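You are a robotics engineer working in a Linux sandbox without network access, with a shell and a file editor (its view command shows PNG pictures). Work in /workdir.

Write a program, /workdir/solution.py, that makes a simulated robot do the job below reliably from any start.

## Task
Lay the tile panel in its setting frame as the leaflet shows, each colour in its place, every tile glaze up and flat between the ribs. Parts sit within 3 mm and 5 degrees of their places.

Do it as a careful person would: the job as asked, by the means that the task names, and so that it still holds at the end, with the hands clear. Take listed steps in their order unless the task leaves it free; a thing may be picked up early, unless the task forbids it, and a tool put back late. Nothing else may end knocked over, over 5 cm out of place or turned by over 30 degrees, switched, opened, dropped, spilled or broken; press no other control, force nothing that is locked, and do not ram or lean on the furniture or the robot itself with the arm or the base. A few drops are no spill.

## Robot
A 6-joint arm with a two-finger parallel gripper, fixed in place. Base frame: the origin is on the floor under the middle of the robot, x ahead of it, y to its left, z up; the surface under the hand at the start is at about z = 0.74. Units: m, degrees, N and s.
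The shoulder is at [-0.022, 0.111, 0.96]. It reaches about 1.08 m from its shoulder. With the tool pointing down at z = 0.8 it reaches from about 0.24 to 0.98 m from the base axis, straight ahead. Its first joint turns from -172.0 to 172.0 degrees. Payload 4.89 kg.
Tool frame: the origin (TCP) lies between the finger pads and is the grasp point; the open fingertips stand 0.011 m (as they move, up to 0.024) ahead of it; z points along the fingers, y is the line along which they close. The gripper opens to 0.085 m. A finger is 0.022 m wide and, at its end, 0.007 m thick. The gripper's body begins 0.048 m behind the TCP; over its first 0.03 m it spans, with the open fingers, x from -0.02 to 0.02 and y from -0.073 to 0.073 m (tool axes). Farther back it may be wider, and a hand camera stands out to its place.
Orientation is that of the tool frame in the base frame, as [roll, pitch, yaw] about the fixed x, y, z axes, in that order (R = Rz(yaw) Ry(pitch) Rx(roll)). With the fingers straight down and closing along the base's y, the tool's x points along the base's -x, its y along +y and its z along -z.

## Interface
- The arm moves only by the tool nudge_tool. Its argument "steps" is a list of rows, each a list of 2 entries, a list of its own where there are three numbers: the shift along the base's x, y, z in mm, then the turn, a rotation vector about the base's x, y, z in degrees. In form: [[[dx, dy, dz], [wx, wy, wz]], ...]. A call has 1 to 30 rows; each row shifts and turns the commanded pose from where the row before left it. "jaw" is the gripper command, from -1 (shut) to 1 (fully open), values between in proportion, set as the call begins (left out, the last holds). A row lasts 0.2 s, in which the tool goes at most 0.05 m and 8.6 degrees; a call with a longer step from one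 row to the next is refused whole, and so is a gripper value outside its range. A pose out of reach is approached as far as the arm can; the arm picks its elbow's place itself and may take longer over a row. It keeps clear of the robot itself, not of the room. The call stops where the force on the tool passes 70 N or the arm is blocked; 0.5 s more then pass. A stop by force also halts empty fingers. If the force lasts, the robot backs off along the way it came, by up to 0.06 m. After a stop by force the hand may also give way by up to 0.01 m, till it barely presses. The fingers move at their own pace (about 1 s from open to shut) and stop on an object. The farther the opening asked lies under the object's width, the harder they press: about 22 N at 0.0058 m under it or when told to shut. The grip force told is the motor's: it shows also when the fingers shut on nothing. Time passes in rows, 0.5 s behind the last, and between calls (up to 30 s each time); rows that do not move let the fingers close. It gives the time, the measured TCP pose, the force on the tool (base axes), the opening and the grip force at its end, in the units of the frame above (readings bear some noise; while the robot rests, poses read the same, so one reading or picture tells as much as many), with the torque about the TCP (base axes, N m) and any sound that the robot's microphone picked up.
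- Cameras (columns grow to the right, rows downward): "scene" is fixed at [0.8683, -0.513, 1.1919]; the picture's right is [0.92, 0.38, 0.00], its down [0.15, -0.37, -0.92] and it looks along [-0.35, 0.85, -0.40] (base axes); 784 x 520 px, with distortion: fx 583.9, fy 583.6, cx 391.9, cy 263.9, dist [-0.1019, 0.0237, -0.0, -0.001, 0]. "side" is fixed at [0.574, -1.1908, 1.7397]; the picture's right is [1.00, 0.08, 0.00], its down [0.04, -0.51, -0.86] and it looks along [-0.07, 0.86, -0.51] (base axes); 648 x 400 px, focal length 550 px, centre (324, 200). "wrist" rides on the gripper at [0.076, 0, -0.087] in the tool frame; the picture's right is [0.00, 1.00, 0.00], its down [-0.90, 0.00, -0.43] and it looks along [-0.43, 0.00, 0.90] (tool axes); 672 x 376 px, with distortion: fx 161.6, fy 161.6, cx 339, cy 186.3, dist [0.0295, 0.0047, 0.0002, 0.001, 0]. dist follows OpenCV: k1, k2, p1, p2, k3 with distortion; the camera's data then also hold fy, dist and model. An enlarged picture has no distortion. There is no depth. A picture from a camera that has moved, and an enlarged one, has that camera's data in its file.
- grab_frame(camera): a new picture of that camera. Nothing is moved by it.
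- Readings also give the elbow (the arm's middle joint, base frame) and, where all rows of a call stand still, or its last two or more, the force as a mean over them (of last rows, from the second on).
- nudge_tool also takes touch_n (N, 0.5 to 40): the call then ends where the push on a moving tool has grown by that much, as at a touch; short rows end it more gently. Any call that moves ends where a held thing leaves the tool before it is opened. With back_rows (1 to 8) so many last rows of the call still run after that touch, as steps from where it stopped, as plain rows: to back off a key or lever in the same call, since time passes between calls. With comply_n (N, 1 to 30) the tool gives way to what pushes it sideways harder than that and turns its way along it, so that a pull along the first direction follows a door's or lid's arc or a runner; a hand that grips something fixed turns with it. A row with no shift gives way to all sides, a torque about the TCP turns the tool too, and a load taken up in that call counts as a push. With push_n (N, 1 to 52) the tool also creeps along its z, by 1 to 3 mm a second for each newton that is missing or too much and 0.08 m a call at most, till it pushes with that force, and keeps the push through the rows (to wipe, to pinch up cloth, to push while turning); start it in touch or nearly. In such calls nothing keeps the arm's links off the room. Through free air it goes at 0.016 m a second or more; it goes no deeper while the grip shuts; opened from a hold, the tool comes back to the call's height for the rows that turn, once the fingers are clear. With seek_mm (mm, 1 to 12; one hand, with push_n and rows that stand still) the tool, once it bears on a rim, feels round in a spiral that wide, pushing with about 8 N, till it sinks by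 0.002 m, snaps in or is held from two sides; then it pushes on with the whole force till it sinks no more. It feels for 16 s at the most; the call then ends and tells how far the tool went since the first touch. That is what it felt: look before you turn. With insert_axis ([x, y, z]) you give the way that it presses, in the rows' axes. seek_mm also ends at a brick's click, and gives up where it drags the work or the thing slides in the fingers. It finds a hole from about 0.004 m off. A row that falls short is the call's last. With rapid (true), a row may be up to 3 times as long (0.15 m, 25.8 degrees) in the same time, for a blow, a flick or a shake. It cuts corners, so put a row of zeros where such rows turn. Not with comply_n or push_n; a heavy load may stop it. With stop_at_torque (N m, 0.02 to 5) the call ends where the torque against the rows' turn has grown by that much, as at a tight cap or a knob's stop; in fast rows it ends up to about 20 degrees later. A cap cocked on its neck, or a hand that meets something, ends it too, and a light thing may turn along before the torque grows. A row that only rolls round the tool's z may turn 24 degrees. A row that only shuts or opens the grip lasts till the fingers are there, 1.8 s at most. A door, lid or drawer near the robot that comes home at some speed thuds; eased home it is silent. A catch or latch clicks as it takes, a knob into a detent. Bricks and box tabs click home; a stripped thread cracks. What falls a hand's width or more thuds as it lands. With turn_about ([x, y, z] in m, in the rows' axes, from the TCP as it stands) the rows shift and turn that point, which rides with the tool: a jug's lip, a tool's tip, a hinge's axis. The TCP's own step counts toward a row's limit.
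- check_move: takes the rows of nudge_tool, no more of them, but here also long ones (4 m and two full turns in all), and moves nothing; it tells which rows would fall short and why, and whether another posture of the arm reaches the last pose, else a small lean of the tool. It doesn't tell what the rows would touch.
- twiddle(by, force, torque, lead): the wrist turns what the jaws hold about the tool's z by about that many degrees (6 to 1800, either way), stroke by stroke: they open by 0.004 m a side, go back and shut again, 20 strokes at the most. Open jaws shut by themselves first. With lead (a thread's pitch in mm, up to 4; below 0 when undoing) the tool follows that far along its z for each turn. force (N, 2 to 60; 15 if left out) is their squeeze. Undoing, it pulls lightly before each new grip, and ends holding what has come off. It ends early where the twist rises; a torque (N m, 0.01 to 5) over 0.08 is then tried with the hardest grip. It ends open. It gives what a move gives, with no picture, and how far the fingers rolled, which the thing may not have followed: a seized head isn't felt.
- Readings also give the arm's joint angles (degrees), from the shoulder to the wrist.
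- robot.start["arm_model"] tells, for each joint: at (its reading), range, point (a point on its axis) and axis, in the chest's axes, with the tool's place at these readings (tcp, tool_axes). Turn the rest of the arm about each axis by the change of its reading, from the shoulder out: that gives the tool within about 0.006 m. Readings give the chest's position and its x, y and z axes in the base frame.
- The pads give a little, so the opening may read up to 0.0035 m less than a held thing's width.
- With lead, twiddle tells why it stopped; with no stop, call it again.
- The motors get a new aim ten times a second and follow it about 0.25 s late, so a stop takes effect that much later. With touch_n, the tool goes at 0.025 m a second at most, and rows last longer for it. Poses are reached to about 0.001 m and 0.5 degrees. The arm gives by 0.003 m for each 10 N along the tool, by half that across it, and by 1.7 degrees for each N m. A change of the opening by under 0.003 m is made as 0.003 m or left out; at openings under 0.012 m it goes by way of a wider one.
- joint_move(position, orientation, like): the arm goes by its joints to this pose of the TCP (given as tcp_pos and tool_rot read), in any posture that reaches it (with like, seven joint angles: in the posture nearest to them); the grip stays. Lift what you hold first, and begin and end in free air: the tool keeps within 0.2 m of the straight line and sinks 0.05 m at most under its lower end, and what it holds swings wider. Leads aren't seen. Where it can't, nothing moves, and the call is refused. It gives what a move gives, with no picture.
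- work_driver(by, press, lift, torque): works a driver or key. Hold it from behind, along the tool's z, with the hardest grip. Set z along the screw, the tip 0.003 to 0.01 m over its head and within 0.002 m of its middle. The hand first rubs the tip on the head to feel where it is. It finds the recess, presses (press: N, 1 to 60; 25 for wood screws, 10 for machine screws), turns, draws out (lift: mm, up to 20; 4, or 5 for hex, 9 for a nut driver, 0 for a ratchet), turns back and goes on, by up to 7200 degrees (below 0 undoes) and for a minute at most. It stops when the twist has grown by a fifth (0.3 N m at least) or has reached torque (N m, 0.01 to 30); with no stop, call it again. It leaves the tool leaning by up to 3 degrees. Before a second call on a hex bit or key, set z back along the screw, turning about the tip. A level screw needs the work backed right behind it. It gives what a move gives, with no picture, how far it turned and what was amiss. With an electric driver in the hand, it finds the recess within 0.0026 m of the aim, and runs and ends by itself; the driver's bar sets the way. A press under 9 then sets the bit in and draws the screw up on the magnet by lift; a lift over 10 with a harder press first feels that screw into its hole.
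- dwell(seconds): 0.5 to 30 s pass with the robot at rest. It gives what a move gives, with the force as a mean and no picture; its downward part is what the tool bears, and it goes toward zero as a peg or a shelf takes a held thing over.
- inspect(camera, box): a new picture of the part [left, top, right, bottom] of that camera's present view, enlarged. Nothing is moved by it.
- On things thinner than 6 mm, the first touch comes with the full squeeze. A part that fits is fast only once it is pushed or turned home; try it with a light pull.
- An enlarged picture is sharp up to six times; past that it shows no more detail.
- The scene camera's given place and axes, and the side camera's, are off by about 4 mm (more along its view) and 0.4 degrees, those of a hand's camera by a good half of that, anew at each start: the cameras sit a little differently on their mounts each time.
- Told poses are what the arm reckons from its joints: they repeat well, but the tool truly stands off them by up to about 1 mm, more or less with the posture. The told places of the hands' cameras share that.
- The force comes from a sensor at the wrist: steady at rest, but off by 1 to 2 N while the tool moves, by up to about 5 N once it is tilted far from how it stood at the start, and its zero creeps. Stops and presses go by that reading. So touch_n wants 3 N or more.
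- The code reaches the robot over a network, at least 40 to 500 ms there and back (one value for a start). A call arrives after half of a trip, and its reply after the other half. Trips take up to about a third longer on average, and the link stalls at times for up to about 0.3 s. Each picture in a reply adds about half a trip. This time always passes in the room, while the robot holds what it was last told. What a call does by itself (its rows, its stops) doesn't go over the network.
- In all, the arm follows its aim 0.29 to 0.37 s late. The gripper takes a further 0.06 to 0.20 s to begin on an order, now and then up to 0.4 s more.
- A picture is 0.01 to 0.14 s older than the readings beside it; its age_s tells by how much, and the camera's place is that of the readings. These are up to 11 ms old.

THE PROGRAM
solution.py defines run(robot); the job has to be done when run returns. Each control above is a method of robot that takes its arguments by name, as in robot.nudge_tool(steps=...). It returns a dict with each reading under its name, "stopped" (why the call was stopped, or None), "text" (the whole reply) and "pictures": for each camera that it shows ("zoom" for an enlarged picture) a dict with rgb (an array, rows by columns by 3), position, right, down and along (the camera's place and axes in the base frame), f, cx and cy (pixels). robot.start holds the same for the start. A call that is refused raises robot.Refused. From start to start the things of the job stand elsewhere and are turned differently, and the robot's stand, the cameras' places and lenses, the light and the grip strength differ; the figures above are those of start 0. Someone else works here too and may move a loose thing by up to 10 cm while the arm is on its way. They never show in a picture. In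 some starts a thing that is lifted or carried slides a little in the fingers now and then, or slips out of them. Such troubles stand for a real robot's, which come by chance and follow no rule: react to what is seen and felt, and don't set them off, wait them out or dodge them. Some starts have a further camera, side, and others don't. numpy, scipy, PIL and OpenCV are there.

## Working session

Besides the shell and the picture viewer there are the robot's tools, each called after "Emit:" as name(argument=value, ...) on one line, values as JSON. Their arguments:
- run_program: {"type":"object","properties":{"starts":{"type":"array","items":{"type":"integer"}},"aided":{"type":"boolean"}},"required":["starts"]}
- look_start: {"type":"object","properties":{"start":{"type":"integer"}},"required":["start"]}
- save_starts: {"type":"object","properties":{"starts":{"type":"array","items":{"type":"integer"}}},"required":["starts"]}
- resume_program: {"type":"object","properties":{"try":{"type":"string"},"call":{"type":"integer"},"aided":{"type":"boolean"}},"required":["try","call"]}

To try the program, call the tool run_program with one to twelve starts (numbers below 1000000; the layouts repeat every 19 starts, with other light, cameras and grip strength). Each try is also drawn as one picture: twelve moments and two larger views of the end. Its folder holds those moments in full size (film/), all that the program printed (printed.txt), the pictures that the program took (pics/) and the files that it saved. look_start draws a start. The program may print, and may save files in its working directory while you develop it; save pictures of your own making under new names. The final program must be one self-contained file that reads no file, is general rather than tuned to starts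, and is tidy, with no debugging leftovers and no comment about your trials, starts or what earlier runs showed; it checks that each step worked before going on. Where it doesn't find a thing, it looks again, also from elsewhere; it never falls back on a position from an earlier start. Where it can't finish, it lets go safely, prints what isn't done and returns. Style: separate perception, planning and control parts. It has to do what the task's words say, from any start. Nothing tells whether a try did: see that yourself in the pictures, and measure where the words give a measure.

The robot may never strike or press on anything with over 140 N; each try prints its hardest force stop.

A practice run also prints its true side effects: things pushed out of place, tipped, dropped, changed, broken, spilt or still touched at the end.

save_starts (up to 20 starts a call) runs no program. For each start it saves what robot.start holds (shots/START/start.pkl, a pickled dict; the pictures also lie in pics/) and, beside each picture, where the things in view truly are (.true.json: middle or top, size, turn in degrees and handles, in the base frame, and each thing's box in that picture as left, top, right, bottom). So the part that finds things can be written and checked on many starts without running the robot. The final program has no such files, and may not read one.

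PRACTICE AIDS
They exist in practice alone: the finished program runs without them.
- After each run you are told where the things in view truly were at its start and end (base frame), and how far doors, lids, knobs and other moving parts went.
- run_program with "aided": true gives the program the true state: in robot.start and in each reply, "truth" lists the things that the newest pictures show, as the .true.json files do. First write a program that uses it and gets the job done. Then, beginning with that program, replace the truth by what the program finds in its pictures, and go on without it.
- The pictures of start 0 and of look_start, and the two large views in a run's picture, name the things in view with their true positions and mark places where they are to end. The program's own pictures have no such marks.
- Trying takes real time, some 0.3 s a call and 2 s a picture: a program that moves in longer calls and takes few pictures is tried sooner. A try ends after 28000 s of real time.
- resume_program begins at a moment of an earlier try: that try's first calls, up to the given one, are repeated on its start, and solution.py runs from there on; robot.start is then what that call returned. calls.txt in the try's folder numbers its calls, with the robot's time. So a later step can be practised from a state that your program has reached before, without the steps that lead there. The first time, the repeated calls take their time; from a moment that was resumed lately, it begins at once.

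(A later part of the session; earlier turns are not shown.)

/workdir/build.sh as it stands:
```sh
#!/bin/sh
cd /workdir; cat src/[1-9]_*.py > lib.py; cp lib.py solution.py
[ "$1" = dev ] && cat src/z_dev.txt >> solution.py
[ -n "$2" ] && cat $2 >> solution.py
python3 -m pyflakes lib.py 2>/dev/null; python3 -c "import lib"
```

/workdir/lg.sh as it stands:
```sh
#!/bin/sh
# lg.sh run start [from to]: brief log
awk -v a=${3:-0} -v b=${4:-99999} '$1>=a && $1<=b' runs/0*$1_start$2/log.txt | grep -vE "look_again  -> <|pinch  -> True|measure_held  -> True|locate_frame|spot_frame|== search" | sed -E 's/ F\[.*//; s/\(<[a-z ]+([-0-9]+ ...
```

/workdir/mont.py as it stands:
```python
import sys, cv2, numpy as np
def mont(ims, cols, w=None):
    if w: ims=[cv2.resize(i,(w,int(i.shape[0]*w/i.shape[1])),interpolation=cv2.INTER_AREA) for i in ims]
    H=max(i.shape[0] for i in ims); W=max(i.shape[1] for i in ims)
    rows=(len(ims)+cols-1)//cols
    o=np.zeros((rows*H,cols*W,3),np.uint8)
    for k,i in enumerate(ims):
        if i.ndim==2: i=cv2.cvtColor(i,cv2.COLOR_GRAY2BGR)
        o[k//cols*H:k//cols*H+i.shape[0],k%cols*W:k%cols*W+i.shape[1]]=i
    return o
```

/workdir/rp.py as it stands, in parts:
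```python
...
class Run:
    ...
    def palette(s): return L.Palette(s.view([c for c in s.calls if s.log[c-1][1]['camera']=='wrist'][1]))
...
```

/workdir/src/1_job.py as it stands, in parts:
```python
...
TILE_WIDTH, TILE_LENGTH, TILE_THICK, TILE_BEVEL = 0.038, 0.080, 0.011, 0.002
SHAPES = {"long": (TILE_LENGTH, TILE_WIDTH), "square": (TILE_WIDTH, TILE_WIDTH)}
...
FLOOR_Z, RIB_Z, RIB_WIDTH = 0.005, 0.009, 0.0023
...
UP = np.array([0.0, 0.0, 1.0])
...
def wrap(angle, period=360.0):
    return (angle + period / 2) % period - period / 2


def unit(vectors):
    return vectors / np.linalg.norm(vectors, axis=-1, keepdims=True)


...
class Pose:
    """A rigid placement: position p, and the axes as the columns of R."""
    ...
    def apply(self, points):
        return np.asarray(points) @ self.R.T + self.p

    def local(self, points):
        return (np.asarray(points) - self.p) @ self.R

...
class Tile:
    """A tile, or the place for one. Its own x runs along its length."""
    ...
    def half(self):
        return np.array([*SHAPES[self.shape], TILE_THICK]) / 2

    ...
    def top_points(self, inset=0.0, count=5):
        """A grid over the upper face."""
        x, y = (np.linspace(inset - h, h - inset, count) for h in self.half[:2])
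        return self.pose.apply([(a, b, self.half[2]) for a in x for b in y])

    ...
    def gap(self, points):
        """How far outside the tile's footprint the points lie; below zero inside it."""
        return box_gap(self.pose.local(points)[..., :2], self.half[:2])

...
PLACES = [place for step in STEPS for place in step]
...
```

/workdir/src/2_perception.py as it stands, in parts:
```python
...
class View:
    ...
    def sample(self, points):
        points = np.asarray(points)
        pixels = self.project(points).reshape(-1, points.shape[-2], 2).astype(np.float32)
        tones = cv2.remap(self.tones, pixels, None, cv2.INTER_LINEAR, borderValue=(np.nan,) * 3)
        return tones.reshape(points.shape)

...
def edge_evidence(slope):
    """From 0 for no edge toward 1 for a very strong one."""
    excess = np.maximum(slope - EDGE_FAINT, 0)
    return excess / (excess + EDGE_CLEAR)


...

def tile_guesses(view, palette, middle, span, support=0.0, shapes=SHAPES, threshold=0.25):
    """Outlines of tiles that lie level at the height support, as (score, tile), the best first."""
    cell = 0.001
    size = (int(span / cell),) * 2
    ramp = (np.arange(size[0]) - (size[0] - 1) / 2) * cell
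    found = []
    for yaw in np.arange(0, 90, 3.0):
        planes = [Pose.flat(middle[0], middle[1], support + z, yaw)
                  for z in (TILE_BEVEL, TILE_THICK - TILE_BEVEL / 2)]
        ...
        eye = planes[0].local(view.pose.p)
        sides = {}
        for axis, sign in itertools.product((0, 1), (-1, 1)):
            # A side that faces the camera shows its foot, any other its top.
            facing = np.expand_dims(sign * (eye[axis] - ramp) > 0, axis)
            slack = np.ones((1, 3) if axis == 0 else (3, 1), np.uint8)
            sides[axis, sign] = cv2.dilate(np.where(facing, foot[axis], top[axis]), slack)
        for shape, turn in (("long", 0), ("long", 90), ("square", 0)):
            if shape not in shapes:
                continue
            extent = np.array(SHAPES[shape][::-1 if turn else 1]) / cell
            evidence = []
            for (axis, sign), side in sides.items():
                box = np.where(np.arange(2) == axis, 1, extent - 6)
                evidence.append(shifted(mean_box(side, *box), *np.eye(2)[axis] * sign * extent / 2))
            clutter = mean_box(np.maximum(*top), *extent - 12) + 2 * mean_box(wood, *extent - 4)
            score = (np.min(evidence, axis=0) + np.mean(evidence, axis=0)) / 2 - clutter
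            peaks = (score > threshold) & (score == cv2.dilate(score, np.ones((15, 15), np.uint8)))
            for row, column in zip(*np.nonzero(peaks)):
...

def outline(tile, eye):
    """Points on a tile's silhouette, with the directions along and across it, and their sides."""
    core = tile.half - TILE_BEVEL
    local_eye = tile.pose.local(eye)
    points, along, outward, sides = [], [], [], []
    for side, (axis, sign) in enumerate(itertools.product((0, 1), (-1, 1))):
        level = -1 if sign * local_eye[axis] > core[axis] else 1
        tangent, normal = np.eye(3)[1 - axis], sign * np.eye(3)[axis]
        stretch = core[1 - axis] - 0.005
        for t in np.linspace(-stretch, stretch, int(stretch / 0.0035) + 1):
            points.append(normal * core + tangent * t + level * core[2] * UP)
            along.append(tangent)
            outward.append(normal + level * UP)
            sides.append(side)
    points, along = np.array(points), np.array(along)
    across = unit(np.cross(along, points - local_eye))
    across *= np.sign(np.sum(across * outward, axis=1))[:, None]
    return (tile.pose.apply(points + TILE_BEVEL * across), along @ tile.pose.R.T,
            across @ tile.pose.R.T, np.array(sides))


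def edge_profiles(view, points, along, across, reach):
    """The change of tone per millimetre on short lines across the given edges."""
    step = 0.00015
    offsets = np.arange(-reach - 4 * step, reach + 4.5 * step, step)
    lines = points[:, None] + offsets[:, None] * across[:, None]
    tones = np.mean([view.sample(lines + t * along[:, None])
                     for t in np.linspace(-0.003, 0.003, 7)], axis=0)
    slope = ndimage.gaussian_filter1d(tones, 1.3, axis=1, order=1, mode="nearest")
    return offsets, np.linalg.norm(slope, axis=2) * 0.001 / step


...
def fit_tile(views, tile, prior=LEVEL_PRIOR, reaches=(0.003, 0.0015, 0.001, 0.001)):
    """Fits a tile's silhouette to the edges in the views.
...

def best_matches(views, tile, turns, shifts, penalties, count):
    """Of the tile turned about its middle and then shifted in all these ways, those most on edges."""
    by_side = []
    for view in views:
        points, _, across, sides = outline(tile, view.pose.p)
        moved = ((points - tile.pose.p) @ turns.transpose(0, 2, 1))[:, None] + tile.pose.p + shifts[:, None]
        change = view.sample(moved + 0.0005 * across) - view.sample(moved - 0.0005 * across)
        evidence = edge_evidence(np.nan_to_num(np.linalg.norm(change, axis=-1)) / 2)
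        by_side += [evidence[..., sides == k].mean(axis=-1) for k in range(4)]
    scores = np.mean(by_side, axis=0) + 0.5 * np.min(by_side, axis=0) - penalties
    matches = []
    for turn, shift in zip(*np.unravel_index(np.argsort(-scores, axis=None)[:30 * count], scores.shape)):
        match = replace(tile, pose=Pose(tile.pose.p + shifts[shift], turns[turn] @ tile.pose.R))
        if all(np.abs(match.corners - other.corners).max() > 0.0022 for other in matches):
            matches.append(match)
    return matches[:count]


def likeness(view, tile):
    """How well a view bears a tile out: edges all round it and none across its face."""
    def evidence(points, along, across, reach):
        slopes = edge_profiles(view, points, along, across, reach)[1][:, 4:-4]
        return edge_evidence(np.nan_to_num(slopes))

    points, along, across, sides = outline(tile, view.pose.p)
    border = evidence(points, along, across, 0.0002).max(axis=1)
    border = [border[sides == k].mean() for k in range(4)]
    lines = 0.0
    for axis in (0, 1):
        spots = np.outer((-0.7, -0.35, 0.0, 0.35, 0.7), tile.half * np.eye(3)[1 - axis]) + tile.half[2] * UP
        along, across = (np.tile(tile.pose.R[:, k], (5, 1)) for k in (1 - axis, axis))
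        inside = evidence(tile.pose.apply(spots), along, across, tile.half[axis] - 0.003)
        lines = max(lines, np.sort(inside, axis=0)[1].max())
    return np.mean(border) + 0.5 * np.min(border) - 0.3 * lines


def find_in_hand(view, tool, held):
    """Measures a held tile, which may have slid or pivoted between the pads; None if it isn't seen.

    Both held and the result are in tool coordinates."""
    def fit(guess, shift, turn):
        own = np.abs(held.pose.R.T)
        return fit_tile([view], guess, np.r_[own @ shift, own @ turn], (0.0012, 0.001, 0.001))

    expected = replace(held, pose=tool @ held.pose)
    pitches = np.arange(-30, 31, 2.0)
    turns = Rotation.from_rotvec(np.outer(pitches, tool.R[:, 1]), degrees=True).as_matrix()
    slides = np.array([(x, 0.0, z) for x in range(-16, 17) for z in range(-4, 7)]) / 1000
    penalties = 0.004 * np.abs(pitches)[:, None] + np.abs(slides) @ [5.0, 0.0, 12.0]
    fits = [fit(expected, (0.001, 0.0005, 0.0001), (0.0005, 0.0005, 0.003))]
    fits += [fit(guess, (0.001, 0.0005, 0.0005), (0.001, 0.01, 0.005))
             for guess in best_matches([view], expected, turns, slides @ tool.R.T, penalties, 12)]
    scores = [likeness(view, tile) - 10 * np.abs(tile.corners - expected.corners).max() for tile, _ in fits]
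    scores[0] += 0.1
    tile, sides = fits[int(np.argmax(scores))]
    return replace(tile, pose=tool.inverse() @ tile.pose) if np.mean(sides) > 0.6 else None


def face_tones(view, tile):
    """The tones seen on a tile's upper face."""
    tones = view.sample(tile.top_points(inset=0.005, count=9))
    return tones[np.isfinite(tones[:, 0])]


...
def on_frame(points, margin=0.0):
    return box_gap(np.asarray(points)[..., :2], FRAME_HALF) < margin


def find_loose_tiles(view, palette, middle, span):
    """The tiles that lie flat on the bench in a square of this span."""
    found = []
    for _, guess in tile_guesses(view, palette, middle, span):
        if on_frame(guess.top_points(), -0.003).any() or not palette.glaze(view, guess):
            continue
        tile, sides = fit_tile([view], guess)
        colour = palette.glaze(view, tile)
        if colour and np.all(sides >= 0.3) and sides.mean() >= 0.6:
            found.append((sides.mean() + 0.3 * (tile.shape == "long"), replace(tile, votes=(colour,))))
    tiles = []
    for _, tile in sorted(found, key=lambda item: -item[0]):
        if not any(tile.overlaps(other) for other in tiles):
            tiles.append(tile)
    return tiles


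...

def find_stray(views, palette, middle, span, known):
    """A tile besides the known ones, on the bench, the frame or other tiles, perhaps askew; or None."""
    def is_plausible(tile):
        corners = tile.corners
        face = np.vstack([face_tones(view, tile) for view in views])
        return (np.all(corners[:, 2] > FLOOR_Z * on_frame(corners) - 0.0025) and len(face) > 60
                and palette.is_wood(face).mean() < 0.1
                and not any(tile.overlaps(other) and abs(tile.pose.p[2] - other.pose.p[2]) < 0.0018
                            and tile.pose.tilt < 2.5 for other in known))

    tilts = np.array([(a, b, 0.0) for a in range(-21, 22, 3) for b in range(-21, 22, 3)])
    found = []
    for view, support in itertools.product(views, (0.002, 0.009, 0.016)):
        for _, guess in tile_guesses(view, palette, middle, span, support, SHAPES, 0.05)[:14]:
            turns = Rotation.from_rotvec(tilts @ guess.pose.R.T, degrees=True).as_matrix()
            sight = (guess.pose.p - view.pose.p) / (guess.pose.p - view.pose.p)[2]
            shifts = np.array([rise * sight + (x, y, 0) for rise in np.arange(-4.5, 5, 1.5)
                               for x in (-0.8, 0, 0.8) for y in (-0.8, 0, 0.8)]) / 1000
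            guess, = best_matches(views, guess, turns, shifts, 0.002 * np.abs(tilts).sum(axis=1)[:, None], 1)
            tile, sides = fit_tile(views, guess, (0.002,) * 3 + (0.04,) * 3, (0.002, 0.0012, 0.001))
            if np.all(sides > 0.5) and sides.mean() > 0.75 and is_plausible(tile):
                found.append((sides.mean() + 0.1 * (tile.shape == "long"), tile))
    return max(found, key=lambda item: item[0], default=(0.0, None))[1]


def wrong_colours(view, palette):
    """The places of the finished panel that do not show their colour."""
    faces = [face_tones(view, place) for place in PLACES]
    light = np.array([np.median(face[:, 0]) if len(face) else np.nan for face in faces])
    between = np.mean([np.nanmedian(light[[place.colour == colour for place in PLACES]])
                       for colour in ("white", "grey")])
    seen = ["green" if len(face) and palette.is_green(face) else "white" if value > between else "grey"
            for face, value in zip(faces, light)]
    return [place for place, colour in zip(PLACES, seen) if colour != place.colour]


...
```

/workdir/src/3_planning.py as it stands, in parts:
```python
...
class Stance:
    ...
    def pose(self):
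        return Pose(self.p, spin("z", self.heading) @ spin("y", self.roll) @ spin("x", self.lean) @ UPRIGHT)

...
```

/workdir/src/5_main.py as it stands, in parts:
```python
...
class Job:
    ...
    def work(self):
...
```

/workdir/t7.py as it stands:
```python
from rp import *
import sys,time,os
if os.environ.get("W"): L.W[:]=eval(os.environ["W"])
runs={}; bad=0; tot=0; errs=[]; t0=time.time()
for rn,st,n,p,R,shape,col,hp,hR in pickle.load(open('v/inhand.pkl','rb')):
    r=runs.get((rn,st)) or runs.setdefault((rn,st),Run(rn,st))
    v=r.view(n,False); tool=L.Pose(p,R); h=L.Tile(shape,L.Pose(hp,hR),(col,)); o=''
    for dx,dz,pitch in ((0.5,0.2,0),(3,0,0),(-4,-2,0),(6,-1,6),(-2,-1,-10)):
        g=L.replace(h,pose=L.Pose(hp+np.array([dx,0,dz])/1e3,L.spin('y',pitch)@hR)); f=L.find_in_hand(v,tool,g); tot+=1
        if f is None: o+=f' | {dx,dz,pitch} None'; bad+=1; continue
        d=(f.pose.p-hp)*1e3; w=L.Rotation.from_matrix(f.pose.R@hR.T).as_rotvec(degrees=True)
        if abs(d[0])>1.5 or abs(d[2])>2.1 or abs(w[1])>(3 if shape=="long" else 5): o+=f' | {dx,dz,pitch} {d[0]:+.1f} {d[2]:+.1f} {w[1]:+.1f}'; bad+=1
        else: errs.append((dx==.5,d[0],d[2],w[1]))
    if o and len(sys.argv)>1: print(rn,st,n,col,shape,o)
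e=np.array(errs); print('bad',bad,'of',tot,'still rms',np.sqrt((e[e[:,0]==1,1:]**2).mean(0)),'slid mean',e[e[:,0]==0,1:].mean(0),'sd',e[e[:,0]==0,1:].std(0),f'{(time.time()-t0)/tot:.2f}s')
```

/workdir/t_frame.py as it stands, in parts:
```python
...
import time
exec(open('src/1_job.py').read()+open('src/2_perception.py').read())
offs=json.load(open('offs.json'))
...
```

```bash
cd /workdir
./lg.sh 13 13 | grep -vE "scan|choose \([-0-9]|press -?0.000[0-5]" | cut -c1-100 | head -120
```

```text
  20 calibrate (P([-0.1 -2.4  0.6] [ 0.01 -0.02  0.01]) P([-0.6 -3.7 -1.5] [-0.    0.09 -0.35]) 0.00
  75 INJECT drop <grey long -194.5,48.0,28.6 y90.0 p0.2 r-0.2>
  83 find_stray < long -194.5,49.2,15.1 y89.2 p-0.2 r7.7> 
  83 choose (None <grey long -194.5,49.2,15.1 y89.2 p-0.2 r7.7> G[-193.2,49.1,24.9 h89.2 r-0.2 l7.7]
  91 STOP touch at [-285.1,-14.5,16.4 h45.2] goal [-285.3,-14.6,11.2 h45.0]
  93 set_aside True at [-285.1,-14.7,28.7 h45.2] w85.1 f0
 101 INJECT drop <grey long -221.0,48.7,28.8 y90.0 p-0.1 r0.0>
 109 find_stray < long -219.7,48.7,16.7 y87.9 p-0.3 r1.2> 
 109 choose (None <grey long -219.7,48.7,16.7 y87.9 p-0.3 r1.2> G[-219.3,48.6,36.6 h-2.1 r1.2 l0.3] 
 116 STOP touch at [-314.6,74.6,26.8 h0.0] goal [-315.0,74.6,20.8 h-0.0]
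 118 set_aside True at [-314.8,74.6,38.9 h0.0] w44.5 f0
 175 STOP SLIP at [-83.2,-20.7,52.7 h-89.9] goal [-83.5,-21.0,52.4 h-89.8]
 176 measure_held False at [-83.2,-20.7,52.8 h-89.7] w30.4 f0
 183 find_stray < long -23.5,-43.4,10.8 y89.9 p0.7 r-0.5> 
 205 find_stray < long -114.9,-34.2,21.5 y9.5 p-0.5 r1.7> 
 205 choose (None <green long -114.9,-34.2,21.5 y9.5 p-0.5 r1.7> G[-115.0,-34.9,41.4 h-80.5 r1.7 l0.
 213 STOP touch at [-239.2,59.6,26.6 h44.8] goal [-240.0,60.0,20.9 h45.0]
 215 set_aside True at [-239.4,59.6,39.1 h44.8] w44.5 f0
 224 STOP SLIP at [148.8,-47.2,52.5 h22.2] goal [-83.7,-21.0,52.5 h89.8]
 225 measure_held False at [148.8,-47.0,52.5 h22.2] w30.4 f0
 232 find_stray < long 191.8,-54.3,9.7 y95.7 p-1.9 r13.5> 
 232 choose (None <green long 191.8,-54.3,9.7 y95.7 p-1.9 r13.5> G[197.4,-54.5,32.6 h6.2 r13.5 l2.0]
 239 STOP touch at [224.5,-44.8,28.7 h-0.1] goal [225.0,-45.0,24.0 h-0.0]
 241 set_aside True at [225.1,-45.3,40.7 h-0.1] w44.5 f0
 249 INJECT drop <green long 150.4,-39.6,28.6 y68.3 p-0.2 r-0.1>
 257 find_stray < long 23.9,-1.7,8.6 y90.2 p0.2 r0.6> 
 279 find_stray < long 13.1,-2.9,10.7 y88.9 p1.4 r-0.6> 
 285 find_stray < long 79.3,-23.9,12.0 y0.2 p0.3 r-0.7> 
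 291 find_stray < long 150.3,-38.6,14.1 y68.7 p-0.3 r1.7> 
 291 choose (None <green long 150.3,-38.6,14.1 y68.7 p-0.3 r1.7> G[153.5,-31.9,34.1 h-21.3 r1.7 l0.3
 296 INJECT drop <green long 190.7,-42.4,29.0 y80.0 p0.1 r0.9>
 297 set_aside False at [192.3,-34.7,49.1 h-9.9] w44.5 f0
 304 find_stray < long 190.9,-43.6,9.9 y84.8 p0.9 r13.6> 
 304 choose (None <green long 190.9,-43.6,9.9 y84.8 p0.9 r13.6> G[195.8,-45.1,30.8 h-5.4 r13.6 l9.1]
 308 STOP SLIP at [195.6,-45.0,54.7 h-5.5 r13.6 l9.0] goal [195.4,-45.3,54.2 h-5.5 r13.6 l9.0]
 310 set_aside False at [207.2,-46.0,52.7 h-3.5 r8.2 l9.3] w30.1 f0
 317 find_stray < long 191.5,-46.0,10.0 y85.7 p0.8 r14.4> 
 317 choose (None <green long 191.5,-46.0,10.0 y85.7 p0.8 r14.4> G[197.4,-46.1,32.9 h-4.5 r14.4 l-0.
 325 STOP touch at [224.6,-44.3,29.4 h-0.2] goal [224.9,-44.4,24.8 h0.0]
 327 set_aside True at [224.5,-44.3,41.8 h-0.2] w44.5 f0
 335 STOP SLIP at [102.4,-36.0,52.1 h-35.8] goal [101.2,-35.5,52.2 h-36.1]
 343 find_stray < long 157.6,-39.2,14.0 y70.7 p-1.2 r-0.1> 
 343 choose (None <green long 157.6,-39.2,14.0 y70.7 p-1.2 r-0.1> G[157.4,-39.6,33.9 h-19.3 r-0.1 l1
 350 INJECT drop <green long 222.1,-45.0,28.5 y89.1 p0.1 r0.2>
 351 set_aside False at [222.1,-44.8,48.5 h-0.9] w44.5 f0
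 358 find_stray < long 222.5,-45.0,5.1 y89.8 p-0.2 r0.2> 
 365 INJECT drop <green long 7.4,-28.2,28.9 y152.9 p-0.2 r0.3>
 373 find_stray < long 7.1,-28.2,14.3 y153.0 p-0.2 r-1.7> 
 373 choose (None <green long 7.1,-28.2,14.3 y153.0 p-0.2 r-1.7> G[6.9,-28.7,34.2 h62.9 r-1.7 l0.2] 
 381 STOP touch at [225.3,-44.6,28.7 h0.0] goal [225.0,-44.8,23.9 h0.0]
 383 set_aside True at [225.2,-44.4,40.7 h0.0] w44.5 f0
 391 INJECT drop <green long 172.0,-40.9,28.3 y105.6>
 399 find_stray < long 171.9,-40.3,14.1 y105.5 p-0.3 r-0.5> 
 399 choose (None <green long 171.9,-40.3,14.1 y105.5 p-0.3 r-0.5> G[171.8,-40.4,34.0 h15.5] w38 o48
 406 STOP touch at [224.8,-44.8,25.9 h0.2] goal [225.0,-45.1,20.9 h0.0]
 408 set_aside True at [224.8,-44.7,38.4 h0.2] w44.5 f0
 416 INJECT drop <green long 111.4,-36.6,28.7 y122.7 p-0.3 r0.3>
 424 find_stray < long 112.2,-36.3,13.8 y122.4 p-0.7 r-0.6> 
 424 choose (None <green long 112.2,-36.3,13.8 y122.4 p-0.7 r-0.6> G[112.1,-36.6,33.7 h32.4 r-0.6 l0
 431 STOP touch at [225.1,-45.0,26.8 h-0.1] goal [225.1,-44.8,20.7 h0.0]
 433 set_aside True at [224.9,-45.1,38.8 h-0.1] w44.5 f0
 459 STOP SLIP at [18.1,28.2,52.7 h-69.6] goal [-41.4,21.0,52.9 h-89.8]
 460 measure_held False at [18.4,28.2,52.6 h-69.5] w30.4 f0
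 467 find_stray < long 62.6,28.2,14.1 y35.0 p-0.3 r2.0> 
 467 choose (None <green long 62.6,28.2,14.1 y35.0 p-0.3 r2.0> G[62.9,27.5,34.0 h-55.0 r2.0 l0.3] w3
 472 INJECT drop <green long 204.2,-22.8,28.6 y82.8 p-0.0 r0.3>
 473 set_aside False at [204.3,-23.2,48.9 h-6.8] w44.5 f0
 480 find_stray < long 204.5,-22.9,4.9 y82.9 p-0.2 r0.3> 
 503 INJECT drop <green long 266.5,-25.4,28.4 y67.1 p-0.1 r-0.1>
 511 find_stray < long 266.4,-23.1,10.5 y64.9 p-9.1 r0.0> 
 511 choose (None <green long 266.4,-23.1,10.5 y64.9 p-9.1 r0.0> G[265.1,-25.9,30.1 h-25.1 r0.0 l9.1
 518 STOP touch at [270.3,-45.0,24.8 h0.1] goal [270.0,-44.7,20.0 h0.0]
 520 set_aside True at [270.2,-44.8,37.3 h0.1] w44.5 f0
 528 INJECT drop <green long 219.3,-25.2,28.4 y106.6 p-0.3 r0.1>
 536 find_stray < long 219.2,-24.9,16.0 y105.7 p-0.6 r0.0> 
 536 choose (None <green long 219.2,-24.9,16.0 y105.7 p-0.6 r0.0> G[219.3,-25.1,35.9 h15.7] w38 o48 
 543 STOP touch at [269.9,-44.8,28.4 h0.2] goal [270.1,-44.9,20.4 h0.0]
 545 set_aside True at [269.8,-45.1,40.7 h-0.2] w44.5 f0
 553 STOP SLIP at [269.6,-45.0,52.6 h-0.3] goal [269.7,-45.0,52.6 h-0.3]
 553 measure_held False at [269.6,-45.0,52.6 h-0.3] w27.5 f0
 560 find_stray < long 269.1,-44.8,5.1 y89.1 p-0.3 r0.8> 
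 567 INJECT drop <green long 14.8,56.8,27.8 y5.3 p0.3 r0.1>
 575 find_stray < long 80.5,-21.2,11.9 y0.3 p1.2 r-0.3> 
 597 find_stray < long -125.6,-63.8,10.3 y0.6 p1.3 r2.5> 
 597 choose (None <green long -125.6,-63.8,10.3 y0.6 p1.3 r2.5> G[-125.3,-62.1,24.1 h0.6 r1.3 l2.5] 
 604 STOP touch at [-240.3,77.1,21.5 h-0.3] goal [-240.0,77.1,14.8 h0.0]
 606 set_aside True at [-240.4,76.9,33.7 h-0.3] w85.1 f0
 617 STOP touch at [0.1,63.2,49.7 h90.5] goal [0.3,63.0,40.3 h90.3]
 622 STOP touch at [-0.0,63.0,49.8 h90.0] goal [0.2,63.0,40.3 h90.1]
 624 STOP SLIP at [212.5,-22.6,52.6 h19.0] goal [270.0,-45.2,52.7 h0.0]
 625 measure_held False at [212.9,-22.6,52.6 h19.0] w30.1 f0
 625 set_aside False at [212.9,-22.6,52.6 h19.0] w30.1 f0
 632 find_stray < long 168.4,-5.0,15.9 y123.7 p1.3 r-2.4> 
 632 choose (None <green long 168.4,-5.0,15.9 y123.7 p1.3 r-2.4> G[167.4,-5.1,35.7 h33.8 r-2.4 l-1.3
 640 STOP touch at [269.4,-44.9,25.2 h0.3] goal [270.0,-45.2,19.9 h-0.0]
 642 set_aside True at [269.4,-45.1,37.7 h-0.2] w44.5 f0
 650 STOP SLIP at [177.2,-6.9,52.6 h30.8] goal [0.3,63.0,52.4 h90.0]
 651 measure_held False at [177.3,-6.9,52.6 h30.7] w30.4 f0
 658 find_stray < long 235.9,-29.0,11.6 y92.5 p-4.1 r15.4> 
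 658 choose (None <green long 235.9,-29.0,11.6 y92.5 p-4.1 r15.4> G[240.9,-22.6,31.2 h3.6 r15.3 l4.2
 666 STOP touch at [270.0,-37.1,25.5 h0.1] goal [270.0,-37.5,20.4 h0.0]
 668 set_aside True at [270.0,-37.1,37.6 h0.1] w44.5 f0
 679 STOP touch at [-0.5,62.6,50.0 h-89.9] goal [-0.0,63.0,40.4 h-90.0]
 684 STOP touch at [0.2,63.3,50.0 h-89.9] goal [-0.0,63.0,40.3 h-89.9]
 686 STOP SLIP at [225.8,-27.7,53.1 h-14.8] goal [270.0,-45.0,53.0 h0.0]
 687 measure_held False at [225.8,-27.7,53.1 h-15.0] w30.1 f0
 687 set_aside False at [225.8,-27.7,53.1 h-15.0] w30.1 f0
 694 find_stray < long 176.8,-6.9,14.9 y61.3 p-2.2 r-2.9> 
 694 choose (None <green long 176.8,-6.9,14.9 y61.3 p-2.2 r-2.9> G[179.1,-0.5,35.0 h-28.8 r-2.9 l2.2
 701 STOP touch at [270.3,-37.5,25.2 h0.1] goal [270.0,-37.6,20.6 h0.0]
 703 set_aside True at [270.0,-37.2,37.2 h0.1] w44.5 f0
 714 STOP touch at [0.1,63.8,49.6 h-90.2] goal [-0.3,63.0,40.2 h-89.9]
 718 STOP touch at [-1.0,63.1,49.5 h-89.7] goal [-0.2,63.1,40.2 h-89.8]
 719 STOP SLIP at [264.1,-42.7,51.3 h-2.0] goal [269.9,-45.2,52.3 h0.0]
 720 measure_held False at [264.0,-42.7,51.1 h-2.1] w30.4 f0
 720 set_aside False at [264.0,-42.7,51.1 h-2.1] w30.4 f0
 727 find_stray < long 217.0,-22.7,15.9 y70.6 p-0.4 r1.2> 
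 727 choose (None <green long 217.0,-22.7,15.9 y70.6 p-0.4 r1.2> G[217.3,-23.0,35.8 h-19.4 r1.2 l0.4
 734 STOP touch at [269.7,-45.1,26.3 h-0.1] goal [269.9,-44.6,21.0 h-0.0]
 736 set_aside True at [269.7,-45.1,37.7 h-0.1] w44.5 f0
```

```bash
cd /workdir && cat > ds.py <<'E'
"""stray dataset"""
from rp import *
def load(rn,st):
    r=Run(rn,st); d=pickle.load(open(r.dir+'/rec.pkl','rb')); out=[]
    for n,mid,known,truth in d['strays']:
        cs=[c for c in r.calls if c<=n][-3:]
        out.append(dict(r=r,n=n,cs=cs,mid=mid,known=[L.Tile(s,L.Pose(p,R),v) for s,p,R,v in known],truth=truth))
    return out
def unknown_truth(e):
    out=[]
    for t in e['truth'] or []:
        p=e['r'].work.local(np.array(t['middle'])); yaw=t['turn']-e['r'].work.yaw if 'turn' in t else 0
        if not any(np.linalg.norm(k.pose.p-p)<.004 for k in e['known']): out.append((t,p))
    return out
if __name__=='__main__':
    e=load(13,5)[0]; print(e['truth'][0], len(e['truth']))
E
python3 ds.py
```

```text
{'name': 'green long tile', 'centre': [0.378, 0.551, 0.754], 'size': [0.08, 0.038, 0.011], 'yaw': 45.0, 'tilt': 0, 'foot_top_z': [0.749, 0.76]} 16
```

```bash
cd /workdir && python3 - <<'E'
s=open('ds.py').read()
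s=s[:s.index('def unknown_truth')]+'''def unknown_truth(e):
    out=[]
    for t in e['truth'] or []:
        p=e['r'].work.local(np.array(t['centre'])); yaw=t['yaw']-e['r'].work.yaw
        if not any(np.linalg.norm(k.pose.p-p)<.004 for k in e['known']) and np.abs(p-e['mid'])[:2].max()<.14: out.append((t['name'][:-5],p,yaw,t['tilt']))
    return out
if __name__=='__main__':
    for st in (5,13):
        for e in load(13,st): print(st,e['n'],(e['mid'][:2]*1e3).round(),len(e['truth']),[(n,(p*1e3).round().tolist(),round(y%180),t) for n,p,y,t in unknown_truth(e)])
'''
open('ds.py','w').write(s)
E
python3 ds.py | cut -c1-150
```

```text
5 77 [-138.   45.] 16 [('grey long', [-138.0, 45.0, 21.0], 90, 0)]
5 90 [-203.   11.] 16 [('grey long', [-197.0, 11.0, 13.0], 91, 25)]
5 116 [-176.   45.] 16 [('grey long', [-183.0, 46.0, 14.0], 93, 30)]
5 160 [-293.  120.] 16 []
5 173 [-326.  115.] 16 []
5 187 [-366.   94.] 16 []
5 255 [168.  46.] 16 []
5 280 [-33.  22.] 16 []
5 302 [-120.  -40.] 16 []
5 315 [-34.  21.] 16 []
5 330 [-273.  -35.] 16 []
5 446 [289. -59.] 16 [('grey long', [290.0, -58.0, 5.0], 121, 0)]
5 478 [-209.   15.] 16 [('grey long', [-209.0, 15.0, 10.0], 1, 7)]
5 503 [ 68. -21.] 16 [('grey long', [69.0, -21.0, 18.0], 177, 6)]
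5 525 [-120.  -40.] 16 []
5 536 [-21. -42.] 16 [('grey long', [69.0, -21.0, 18.0], 177, 6)]
5 558 [-120.  -40.] 16 []
5 569 [-21. -41.] 16 [('grey long', [69.0, -21.0, 18.0], 177, 6)]
5 580 [-146.    3.] 16 []
13 83 [-195.   48.] 16 [('grey long', [-195.0, 48.0, 15.0], 89, 8)]
13 109 [-222.   48.] 16 [('grey long', [-220.0, 48.0, 16.0], 88, 0)]
13 183 [-83. -21.] 16 [('green long', [-115.0, -34.0, 21.0], 10, 0)]
13 205 [-120.  -40.] 16 [('green long', [-115.0, -34.0, 21.0], 10, 0)]
13 232 [149. -47.] 16 [('green long', [191.0, -55.0, 11.0], 96, 14)]
13 257 [151. -40.] 16 [('green long', [150.0, -39.0, 14.0], 69, 0)]
13 279 [-120.  -40.] 16 []
13 285 [  0. -40.] 16 []
13 291 [120. -40.] 16 [('green long', [150.0, -39.0, 14.0], 69, 0)]
13 304 [192. -35.] 16 [('green long', [191.0, -44.0, 11.0], 85, 14)]
13 317 [207. -46.] 16 [('green long', [191.0, -46.0, 11.0], 86, 14)]
13 343 [102. -36.] 16 [('green long', [157.0, -39.0, 14.0], 71, 2)]
13 358 [222. -45.] 16 [('green long', [222.0, -45.0, 5.0], 90, 0)]
13 373 [  7. -28.] 16 [('green long', [7.0, -28.0, 14.0], 153, 0)]
13 399 [172. -41.] 16 [('green long', [172.0, -40.0, 14.0], 105, 0)]
13 424 [112. -37.] 16 [('green long', [112.0, -36.0, 14.0], 122, 0)]
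13 467 [18. 28.] 16 []
13 480 [204. -23.] 16 []
13 511 [267. -26.] 16 [('green long', [266.0, -24.0, 11.0], 65, 8)]
13 536 [220. -25.] 16 [('green long', [219.0, -24.0, 16.0], 106, 0)]
13 560 [270. -45.] 16 [('green long', [269.0, -45.0, 5.0], 89, 0)]
13 575 [15. 57.] 16 [('green long', [15.0, 61.0, 14.0], 1, 0)]
13 597 [-120.  -40.] 16 [('green long', [15.0, 61.0, 14.0], 1, 0)]
13 632 [213. -23.] 16 [('green long', [168.0, -5.0, 16.0], 124, 3)]
13 658 [177.  -7.] 16 [('green long', [236.0, -29.0, 13.0], 92, 18)]
13 694 [226. -28.] 16 [('green long', [176.0, -7.0, 16.0], 62, 4)]
13 727 [264. -43.] 16 [('green long', [217.0, -22.0, 16.0], 71, 0)]
13 764 [ 0. 63.] 16 [('green long', [15.0, 61.0, 14.0], 1, 0)]
13 778 [ 80. -21.] 16 [('green long', [15.0, 61.0, 14.0], 1, 0)]
13 794 [ 84. -22.] 16 [('green long', [15.0, 61.0, 14.0], 1, 0)]
13 810 [ 84. -21.] 16 [('green long', [15.0, 61.0, 14.0], 1, 0)]
13 821 [144. -43.] 16 [('green long', [15.0, 61.0, 14.0], 1, 0)]
13 837 [ 44. -64.] 16 [('green long', [15.0, 61.0, 14.0], 1, 0)]
```

```bash
cd /workdir && python3 - <<'E'
s=open('src/2_perception.py').read()
a=s.index('def outline('); b=s.index('def edge_profiles(')
s=s[:a]+'''def own_outline(half, eyes):
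    """In a tile's own coordinates, for each eye: points on its silhouette, the directions along
    and across the silhouette there, and the side that each point belongs to."""
    core = half - TILE_BEVEL
    rim = []
    for side, (axis, sign) in enumerate(itertools.product((0, 1), (-1, 1))):
        stretch = core[1 - axis] - 0.005
        rim += [(sign * np.eye(3)[axis], np.eye(3)[1 - axis], t, side)
                for t in np.linspace(-stretch, stretch, int(stretch / 0.0035) + 1)]
    normal, along, t, sides = map(np.array, zip(*rim))
    # A side that faces the eye shows its foot, any other its top.
    level = np.where(eyes @ normal.T > np.abs(normal) @ core, -1, 1)[..., None] * UP
    points = (normal + level) * core + t[:, None] * along
    across = unit(np.cross(along, points - eyes[..., None, :]))
    across *= np.sign(np.sum(across * (normal + level), axis=-1, keepdims=True))
    return points + TILE_BEVEL * across, along, across, sides


def outline(tile, eye):
    points, along, across, sides = own_outline(tile.half, tile.pose.local(eye))
    return tile.pose.apply(points), along @ tile.pose.R.T, across @ tile.pose.R.T, sides


'''+s[b:]
a=s.index('def best_matches('); b=s.index('def likeness(')
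s=s[:a]+'''def best_matches(views, tile, turns, shifts, penalties, count, slack=0.0005):
    """Of the tile turned about its middle and then shifted in all these ways, those most on edges.

    Returns pairs of a score and a tile."""
    axes = turns @ tile.pose.R
    by_side = []
    for view in views:
        points, _, across, sides = own_outline(tile.half, (view.pose.p - tile.pose.p) @ axes)
        points, across = ((vectors @ axes.transpose(0, 2, 1))[:, None] for vectors in (points, across))
        points = points + tile.pose.p + shifts[:, None]
        change = view.sample(points + slack * across) - view.sample(points - slack * across)
        evidence = edge_evidence(np.nan_to_num(np.linalg.norm(change, axis=-1)) / 2)
        by_side.append([evidence[..., sides == k].mean(axis=-1) for k in range(4)])
    by_side = np.mean(by_side, axis=0)
    scores = by_side.mean(axis=0) + 0.5 * by_side.min(axis=0) - penalties
    matches = []
    for turn, shift in zip(*np.unravel_index(np.argsort(-scores, axis=None)[:30 * count], scores.shape)):
        match = replace(tile, pose=Pose(tile.pose.p + shifts[shift], axes[turn]))
        if all(np.abs(match.corners - other.corners).max() > 0.0022 for _, other in matches):
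            matches.append((scores[turn, shift], match))
        if len(matches) == count:
            break
    return matches


'''+s[b:]
s=s.replace("for guess in best_matches([view], expected","for _, guess in best_matches([view], expected")
a=s.index('def find_stray('); b=s.index('def wrong_colours(')
s=s[:a]+'''def ground_heights(points, tiles):
    """How high the bench, the frame or one of the tiles stands under each point."""
    heights = np.where(on_frame(points), np.where(on_rib(points), RIB_Z, FLOOR_Z), 0.0)
    for tile in tiles:
        heights = np.maximum(heights, (tile.gap(points) < -0.001) * (tile.pose.p[2] + tile.half[2]))
    return heights


def headroom(tile, others):
    """The least gap between a tile's underside and what is under it; below zero where they cut."""
    underside = tile.top_points(inset=0.003, count=40) - TILE_THICK * tile.pose.R[:, 2]
    near = [other for other in others if np.linalg.norm(other.pose.p - tile.pose.p) < 0.09]
    return np.min(underside[:, 2] - ground_heights(underside, near))


def stray_candidates(views, palette, middle, span, known):
    tilts = np.array([(a, b, 0.0) for a in range(-35, 36, 5) for b in range(-16, 17, 4)])
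    found = []
    for view, support in itertools.product(views, (0.002, 0.009, 0.016)):
        for _, guess in tile_guesses(view, palette, middle, span, support, 0.05)[:P['n']]:
            turns = Rotation.from_rotvec(tilts @ guess.pose.R.T, degrees=True).as_matrix()
            sight = (guess.pose.p - view.pose.p) / (guess.pose.p - view.pose.p)[2]
            found += best_matches(views, guess, turns, np.outer(np.arange(-4, 5, 2) / 1000, sight),
                                  P['tilt'] * np.abs(tilts).sum(axis=1)[:, None], 2, P['slack'])
    return found


P = dict(n=40, tilt=0.002, slack=0.001)


def find_stray(views, palette, middle, span, known):
    return None


'''+s[b:]
s=s.replace("def tile_guesses(view, palette, middle, span, support=0.0, shapes=SHAPES, threshold=0.25):","def tile_guesses(view, palette, middle, span, support=0.0, threshold=0.25):").replace('''            if shape not in shapes:
                continue
''','')
s=s.replace('''def find_loose_tiles(''','''def on_rib(points):
    """Whether points over the frame are over a rib or the rim, and not over a place."""
    return np.min([place.gap(points) for place in PLACES], axis=0) > 0.0008


def find_loose_tiles(''')
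open('src/2_perception.py','w').write(s)
s=open('ds.py').read()
s=s[:s.index("if __name__")]+'''MAN={(13,5,160):('grey square',-293.3,120.1,15.8,0,2),(13,5,173):('grey square',-326.6,107.7,16.1,0,2),(13,5,187):('grey square',-365.5,94.2,5.5,0.7,0),(13,5,255):('green long',167.7,48,14,109.7,0),
(13,5,280):('green long',-34.2,21.4,14,177,0),(13,5,302):('green long',-34.2,21.4,14,177,0),(13,5,315):('green long',-34.3,25.5,14.4,1,0),(13,5,330):('green long',-273.9,-40.6,5.5,85.7,0),(13,13,467):('green long',62.6,28.2,14.1,35,0),(13,13,480):('green long',204.5,-22.9,5.5,83,0)}
def entries(runs=((13,5),(13,13))):
    for rn,st in runs:
        for e in load(rn,st):
            if (rn,st)==(13,13) and e['n']>770 or (rn,st)==(13,5) and e['n']>540: continue
            m=MAN.get((rn,st,e['n'])); u=unknown_truth(e)
            e['label']=(m[0],np.array(m[1:4])/1e3,m[4],m[5]) if m else u[0] if u else None
            e['id']=(rn,st,e['n']); yield e
def err(t,l):
    if l is None or t.shape!=l[0].split()[1]: return 1e3
    return np.linalg.norm(t.pose.p-l[1])*1e3+abs(L.wrap(t.pose.yaw-l[2],t.symmetry))*.5+abs(t.pose.tilt-l[3])*.2
'''
open('ds.py','w').write(s)
E
./build.sh dev; python3 t7.py
cat > t13.py <<'E'
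from ds import *
import time,sys
from multiprocessing import Pool
cv2.setNumThreads(1)
E=list(entries())
def f(i):
    e=E[i]; r=e['r']; pal=r.palette(); vs=[r.view(c) for c in e['cs']]; t=time.time()
    c=L.stray_candidates(vs,pal,e['mid'],.28,e['known']); t1=time.time()-t
    return e['id'],t1,[(s,t.shape,t.pose.p,t.pose.R) for s,t in c]
with Pool(2) as p: res=p.map(f,range(len(E)),1)
pickle.dump(res,open('v/cands.pkl','wb'))
for e,(i,t1,c) in zip(E,res):
    c=sorted([(s,L.Tile(sh,L.Pose(p,R))) for s,sh,p,R in c],key=lambda x:-x[0])
    ok=[(s,t) for s,t in c if -.004<L.headroom(t,e['known'])<.004]
    er=[err(t,e['label']) for s,t in ok]; k=next((j for j,x in enumerate(er) if x<5),None)
    print(i[1:],f'{t1:.0f}s',len(c),len(ok),'rank',k,f'{ok[k][0]:.2f}' if k is not None else f'min {min(er):.1f}',f'top {ok[0][0]:.2f}',end=' | ')
E
time python3 t13.py
```

```text
bad 18 of 290 still rms [0.271 0.153 0.003] slid mean [ 0.17  -0.293  0.102] sd [0.378 0.614 0.892] 0.09s
(5, 77) 18s 720 249 rank 15 1.03 top 1.24 | (5, 90) 11s 720 185 rank 0 1.11 top 1.11 | (5, 116) 16s 720 222 rank 14 1.00 top 1.19 | (5, 160) 7s 720 207 rank 0 1.10 top 1.10 | (5, 173) 6s 720 204 rank 0 1.12 top 1.12 | (5, 187) 6s 720 200 rank 0 1.18 top 1.18 | (5, 255) 13s 720 322 rank 2 1.17 top 1.32 | (5, 280) 30s 720 166 rank 3 1.15 top 1.25 | (5, 302) 14s 720 143 rank 1 1.23 top 1.27 | (5, 315) 30s 720 164 rank 0 1.23 top 1.23 | (5, 330) 8s 720 146 rank 2 1.15 top 1.16 | (5, 446) 6s 720 310 rank 0 1.15 top 1.15 | (5, 478) 11s 720 69 rank 0 1.16 top 1.16 | (5, 503) 22s 720 163 rank 5 1.12 top 1.21 | (5, 525) 13s 720 26 rank None min 1000.0 top 1.28 | (5, 536) 22s 720 29 rank 0 1.12 top 1.12 | (13, 83) 15s 720 195 rank 0 1.16 top 1.16 | (13, 109) 11s 720 177 rank 0 1.17 top 1.17 | (13, 183) 25s 720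 195 rank 12 1.11 top 1.26 | (13, 205) 15s 720 133 rank 12 1.03 top 1.21 | (13, 232) 14s 720 315 rank 9 1.10 top 1.26 | (13, 257) 12s 720 320 rank 0 1.30 top 1.30 | (13, 279) 15s 720 180 rank None min 1000.0 top 1.24 | (13, 285) 24s 720 219 rank None min 1000.0 top 1.31 | (13, 291) 14s 720 227 rank 1 1.26 top 1.28 | (13, 304) 11s 720 308 rank 0 1.18 top 1.18 | (13, 317) 9s 720 329 rank 4 1.16 top 1.22 | (13, 343) 16s 720 330 rank 3 1.24 top 1.28 | (13, 358) 8s 720 297 rank 0 1.21 top 1.21 | (13, 373) 32s 720 283 rank 0 1.28 top 1.28 | (13, 399) 11s 720 316 rank 3 1.20 top 1.23 | (13, 424) 16s 720 289 rank 0 1.29 top 1.29 | (13, 467) 43s 720 217 rank 0 1.27 top 1.27 | (13, 480) 10s 720 287 rank 0 1.21 top 1.21 | (13, 511) 7s 720 263 rank 0 1.15 top 1.15 | (13, 536) 10s 720 309 rank 3 1.10 top 1.16 | (13, 560) 7s 720 291 rank 0 1.21 top 1.21 | (13, 575) 35s 720 187 rank 2 1.29 top 1.34 | (13, 597) 15s 720 90 rank None min 107.2 top 1.29 | (13, 632) 10s 720 301 rank 8 1.03 top 1.22 | (13, 658) 11s 720 286 rank 18 1.06 top 1.26 | (13, 694) 10s 720 294 rank 2 1.14 top 1.17 | (13, 727) 6s 720 293 rank 1 1.10 top 1.15 | (13, 764) 33s 720 170 rank 1 1.29 top 1.31 | 
real	8m33.212s
user	13m55.683s
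sys	0m0.417s
```

```bash
cd /workdir && cat > t14.py <<'E'
from ds import *
import time,sys
from multiprocessing import Pool
cv2.setNumThreads(1)
E=list(entries()); C=pickle.load(open('v/cands.pkl','rb'))
def f(i):
    e=E[i]; r=e['r']; pal=r.palette(); vs=[r.view(c) for c in e['cs']]; t0=time.time()
    c=sorted([(s,L.Tile(sh,L.Pose(p,R))) for s,sh,p,R in C[i][2]],key=lambda x:-x[0]); out=[]; n=0
    for s,t in c:
        if not -.004<L.headroom(t,e['known'])<.004: continue
        n+=1
        if n>40: break
        t,sides=L.fit_tile(vs,t,(0.002,)*3+(0.05,)*3,(0.002,0.0012,0.001))
        if any(t.shape==o[0] and np.linalg.norm(t.pose.p-o[1])<.001 for o in out): continue
        face=[L.face_tones(v,t) for v in vs]
        out.append((t.shape,t.pose.p,t.pose.R,sides,[L.likeness(v,t) for v in vs],L.headroom(t,e['known']),np.median(np.vstack(face),axis=0)))
    return out
with Pool(2) as p: res=p.map(f,range(len(E)),1)
pickle.dump(res,open('v/fits.pkl','wb'))
E
cat > t15.py <<'E'
from ds import *
E=list(entries()); F=pickle.load(open('v/fits.pkl','rb'))
def d(o,t): return f"{t.shape[0]}{(t.pose.p*1e3).round().astype(int).tolist()} y{t.pose.yaw%180:.0f} t{t.pose.tilt:.0f} s{np.mean(o[3]):.2f}/{np.min(o[3]):.2f} L{np.mean(o[4]):.2f} h{o[5]*1e3:.1f} l{o[6][0]:.1f}"
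for e,out in zip(E,F):
    T=[(o,L.Tile(o[0],L.Pose(o[1],o[2]))) for o in out if abs(o[5])<.0025 and np.isfinite(o[3]).all()]
    T.sort(key=lambda x:-(np.mean(x[0][3])+np.mean(x[0][4])))
    good=[x for x in T if err(x[1],e['label'])<4]; bad=[x for x in T if err(x[1],e['label'])>=6]
    print(*e['id'][1:],d(*good[0]).split(' t')[1] if good else 'NONE' if e['label'] else '-','|',d(*bad[0]) if bad else '', '<<<' if bad and T[0] is bad[0] else '')
E
time python3 t14.py; python3 t15.py
```

```text
5 77 3 s0.98/0.93 L1.06 h-1.9 l4.8 | l[-47, 20, 12] y2 t6 s0.94/0.83 L1.04 h-2.2 l4.3 
5 90 22 s0.98/0.93 L1.14 h-0.3 l4.8 | s[-71, 59, 15] y70 t14 s0.88/0.75 L0.84 h-0.6 l4.2 
5 116 28 s1.00/1.00 L1.14 h0.6 l4.5 | l[-87, -23, 13] y5 t7 s0.84/0.67 L0.97 h-2.3 l4.3 
5 160 3 s0.94/0.75 L1.07 h-2.0 l4.6 | s[-294, 118, 17] y10 t6 s0.90/0.75 L0.89 h-1.7 l4.6 
5 173 2 s1.00/1.00 L1.14 h-0.6 l4.6 | s[-327, 103, 18] y84 t17 s0.88/0.75 L0.82 h-0.3 l4.5 
5 187 1 s1.00/1.00 L1.11 h-0.3 l4.5 | s[-366, 91, 9] y82 t7 s0.96/0.92 L0.96 h1.6 l4.6 
5 255 0 s1.00/1.00 L1.16 h-0.8 l4.6 | s[107, 60, 10] y0 t7 s0.92/0.67 L1.02 h-2.4 l4.1 
5 280 3 s1.00/1.00 L1.23 h-0.6 l4.5 | s[97, 59, 14] y74 t14 s0.88/0.75 L0.84 h-1.4 l4.3 
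5 302 6 s1.00/1.00 L1.08 h-1.5 l4.6 | l[-34, 19, 16] y2 t6 s0.98/0.92 L1.05 h-1.8 l4.6 
5 315 2 s1.00/1.00 L1.19 h-0.5 l4.6 | l[-34, 26, 17] y1 t14 s0.90/0.75 L1.08 h-1.4 l4.5 
5 330 1 s1.00/1.00 L1.14 h-0.5 l4.4 | l[-273, -41, 9] y90 t4 s0.90/0.77 L1.02 h0.6 l4.4 
5 446 0 s1.00/1.00 L1.13 h-0.7 l4.8 | l[289, -59, 10] y120 t11 s0.92/0.83 L1.04 h-2.0 l4.8 
5 478 7 s1.00/1.00 L1.15 h-0.9 l4.7 | l[-208, 14, 15] y2 t17 s0.90/0.67 L0.97 h-0.3 l4.7 
5 503 7 s0.96/0.87 L1.13 h-1.1 l4.8 | s[104, -63, 11] y1 t2 s0.92/0.67 L1.04 h-0.7 l4.3 
5 525 - | l[-124, 15, 22] y0 t2 s0.72/0.57 L0.54 h-1.4 l4.7 <<<
5 536 7 s0.96/0.90 L1.06 h-1.9 l4.9 | s[101, -64, 14] y2 t15 s0.81/0.67 L0.90 h-1.1 l4.3 
13 83 8 s1.00/1.00 L1.20 h0.1 l4.8 | s[-70, 60, 15] y79 t9 s0.81/0.50 L0.83 h-1.9 l4.3 
13 109 1 s1.00/1.00 L1.21 h-0.1 l4.7 | l[-219, 47, 25] y88 t9 s0.85/0.63 L0.98 h2.0 l4.7 
13 183 2 s0.95/0.92 L1.19 h-0.8 l4.6 | s[-63, -63, 11] y1 t3 s0.96/0.83 L1.06 h-0.9 l4.3 
13 205 2 s0.97/0.90 L1.07 h-0.8 l4.6 | l[-45, 17, 12] y4 t6 s0.97/0.92 L0.95 h-2.4 l4.2 
13 232 14 s1.00/1.00 L1.16 h-0.7 l4.8 | l[45, -64, 10] y179 t2 s1.00/1.00 L1.06 h-1.5 l4.1 
13 257 1 s0.99/0.97 L1.30 h-1.0 l4.7 | l[25, -3, 12] y90 t8 s0.93/0.83 L1.05 h-2.2 l4.3 
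13 279 - | l[-43, 18, 11] y2 t5 s0.92/0.67 L1.03 h-2.1 l4.3 <<<
13 285 - | l[82, -23, 10] y1 t2 s0.96/0.83 L1.10 h-1.4 l4.3 <<<
13 291 1 s1.00/1.00 L1.29 h-0.7 l4.7 | l[44, -64, 12] y180 t2 s0.92/0.67 L0.97 h0.1 l4.1 
13 304 14 s1.00/1.00 L1.19 h-1.1 l4.7 | s[108, -64, 11] y89 t3 s0.92/0.67 L0.99 h-0.2 l4.1 
13 317 15 s1.00/1.00 L1.18 h-0.5 l4.7 | s[106, -64, 10] y178 t6 s0.94/0.75 L1.08 h-2.2 l4.1 
13 343 1 s1.00/1.00 L1.28 h-0.8 l4.7 | s[105, -64, 11] y0 t2 s1.00/1.00 L1.12 h-0.3 l4.2 
13 358 0 s1.00/1.00 L1.15 h-0.5 l4.7 | s[107, -64, 11] y87 t7 s0.96/0.83 L1.07 h-2.0 l4.1 
13 373 1 s1.00/1.00 L1.30 h-0.5 l4.7 | l[-81, -22, 12] y179 t7 s0.94/0.75 L1.08 h-1.7 l4.0 
13 399 0 s1.00/1.00 L1.23 h-0.6 l4.7 | s[105, -64, 10] y179 t4 s1.00/1.00 L1.08 h-1.7 l4.1 
13 424 1 s1.00/1.00 L1.32 h-1.1 l4.6 | l[43, -64, 11] y180 t1 s0.92/0.67 L0.95 h-0.1 l4.1 
13 467 2 s1.00/1.00 L1.34 h-1.1 l4.8 | l[-41, 19, 13] y0 t7 s0.92/0.67 L1.07 h0.3 l4.1 
13 480 0 s1.00/1.00 L1.20 h-0.8 l4.7 | s[106, -64, 11] y179 t8 s0.90/0.67 L1.04 h-2.5 l4.2 
13 511 9 s1.00/1.00 L1.19 h-0.8 l4.6 | s[111, 54, 13] y14 t13 s0.91/0.83 L0.83 h-2.2 l4.2 
13 536 0 s1.00/1.00 L1.14 h-0.7 l4.7 | s[108, -64, 11] y178 t5 s0.92/0.67 L1.01 h-1.9 l4.1 
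13 560 1 s1.00/1.00 L1.20 h-0.8 l4.7 | l[269, -45, 10] y89 t8 s0.88/0.73 L0.98 h-0.9 l4.7 
13 575 2 s0.95/0.83 L1.29 h-0.7 l4.6 | l[21, 0, 10] y90 t2 s0.90/0.58 L1.11 h-1.7 l4.1 
13 597 NONE | s[-65, -64, 13] y1 t9 s0.90/0.67 L0.98 h-0.5 l4.3 <<<
13 632 3 s0.99/0.97 L1.12 h0.1 l4.7 | s[108, -64, 11] y179 t5 s0.90/0.67 L1.01 h-1.9 l4.2 
13 658 17 s0.99/0.97 L1.13 h-0.6 l4.9 | l[87, -22, 10] y179 t2 s0.96/0.83 L1.13 h-1.4 l4.1 
13 694 4 s1.00/1.00 L1.20 h-0.9 l4.6 | s[108, -64, 11] y178 t10 s0.98/0.92 L1.08 h-2.3 l4.1 
13 727 1 s0.98/0.92 L1.11 h-0.6 l4.6 | l[217, -23, 20] y69 t6 s0.91/0.73 L1.00 h-0.8 l4.6 
13 764 2 s0.88/0.70 L1.16 h-0.2 l4.7 | l[82, -21, 10] y0 t3 s0.94/0.75 L1.11 h-1.9 l4.4 
real	0m38.983s
user	1m14.460s
sys	0m0.299s
```

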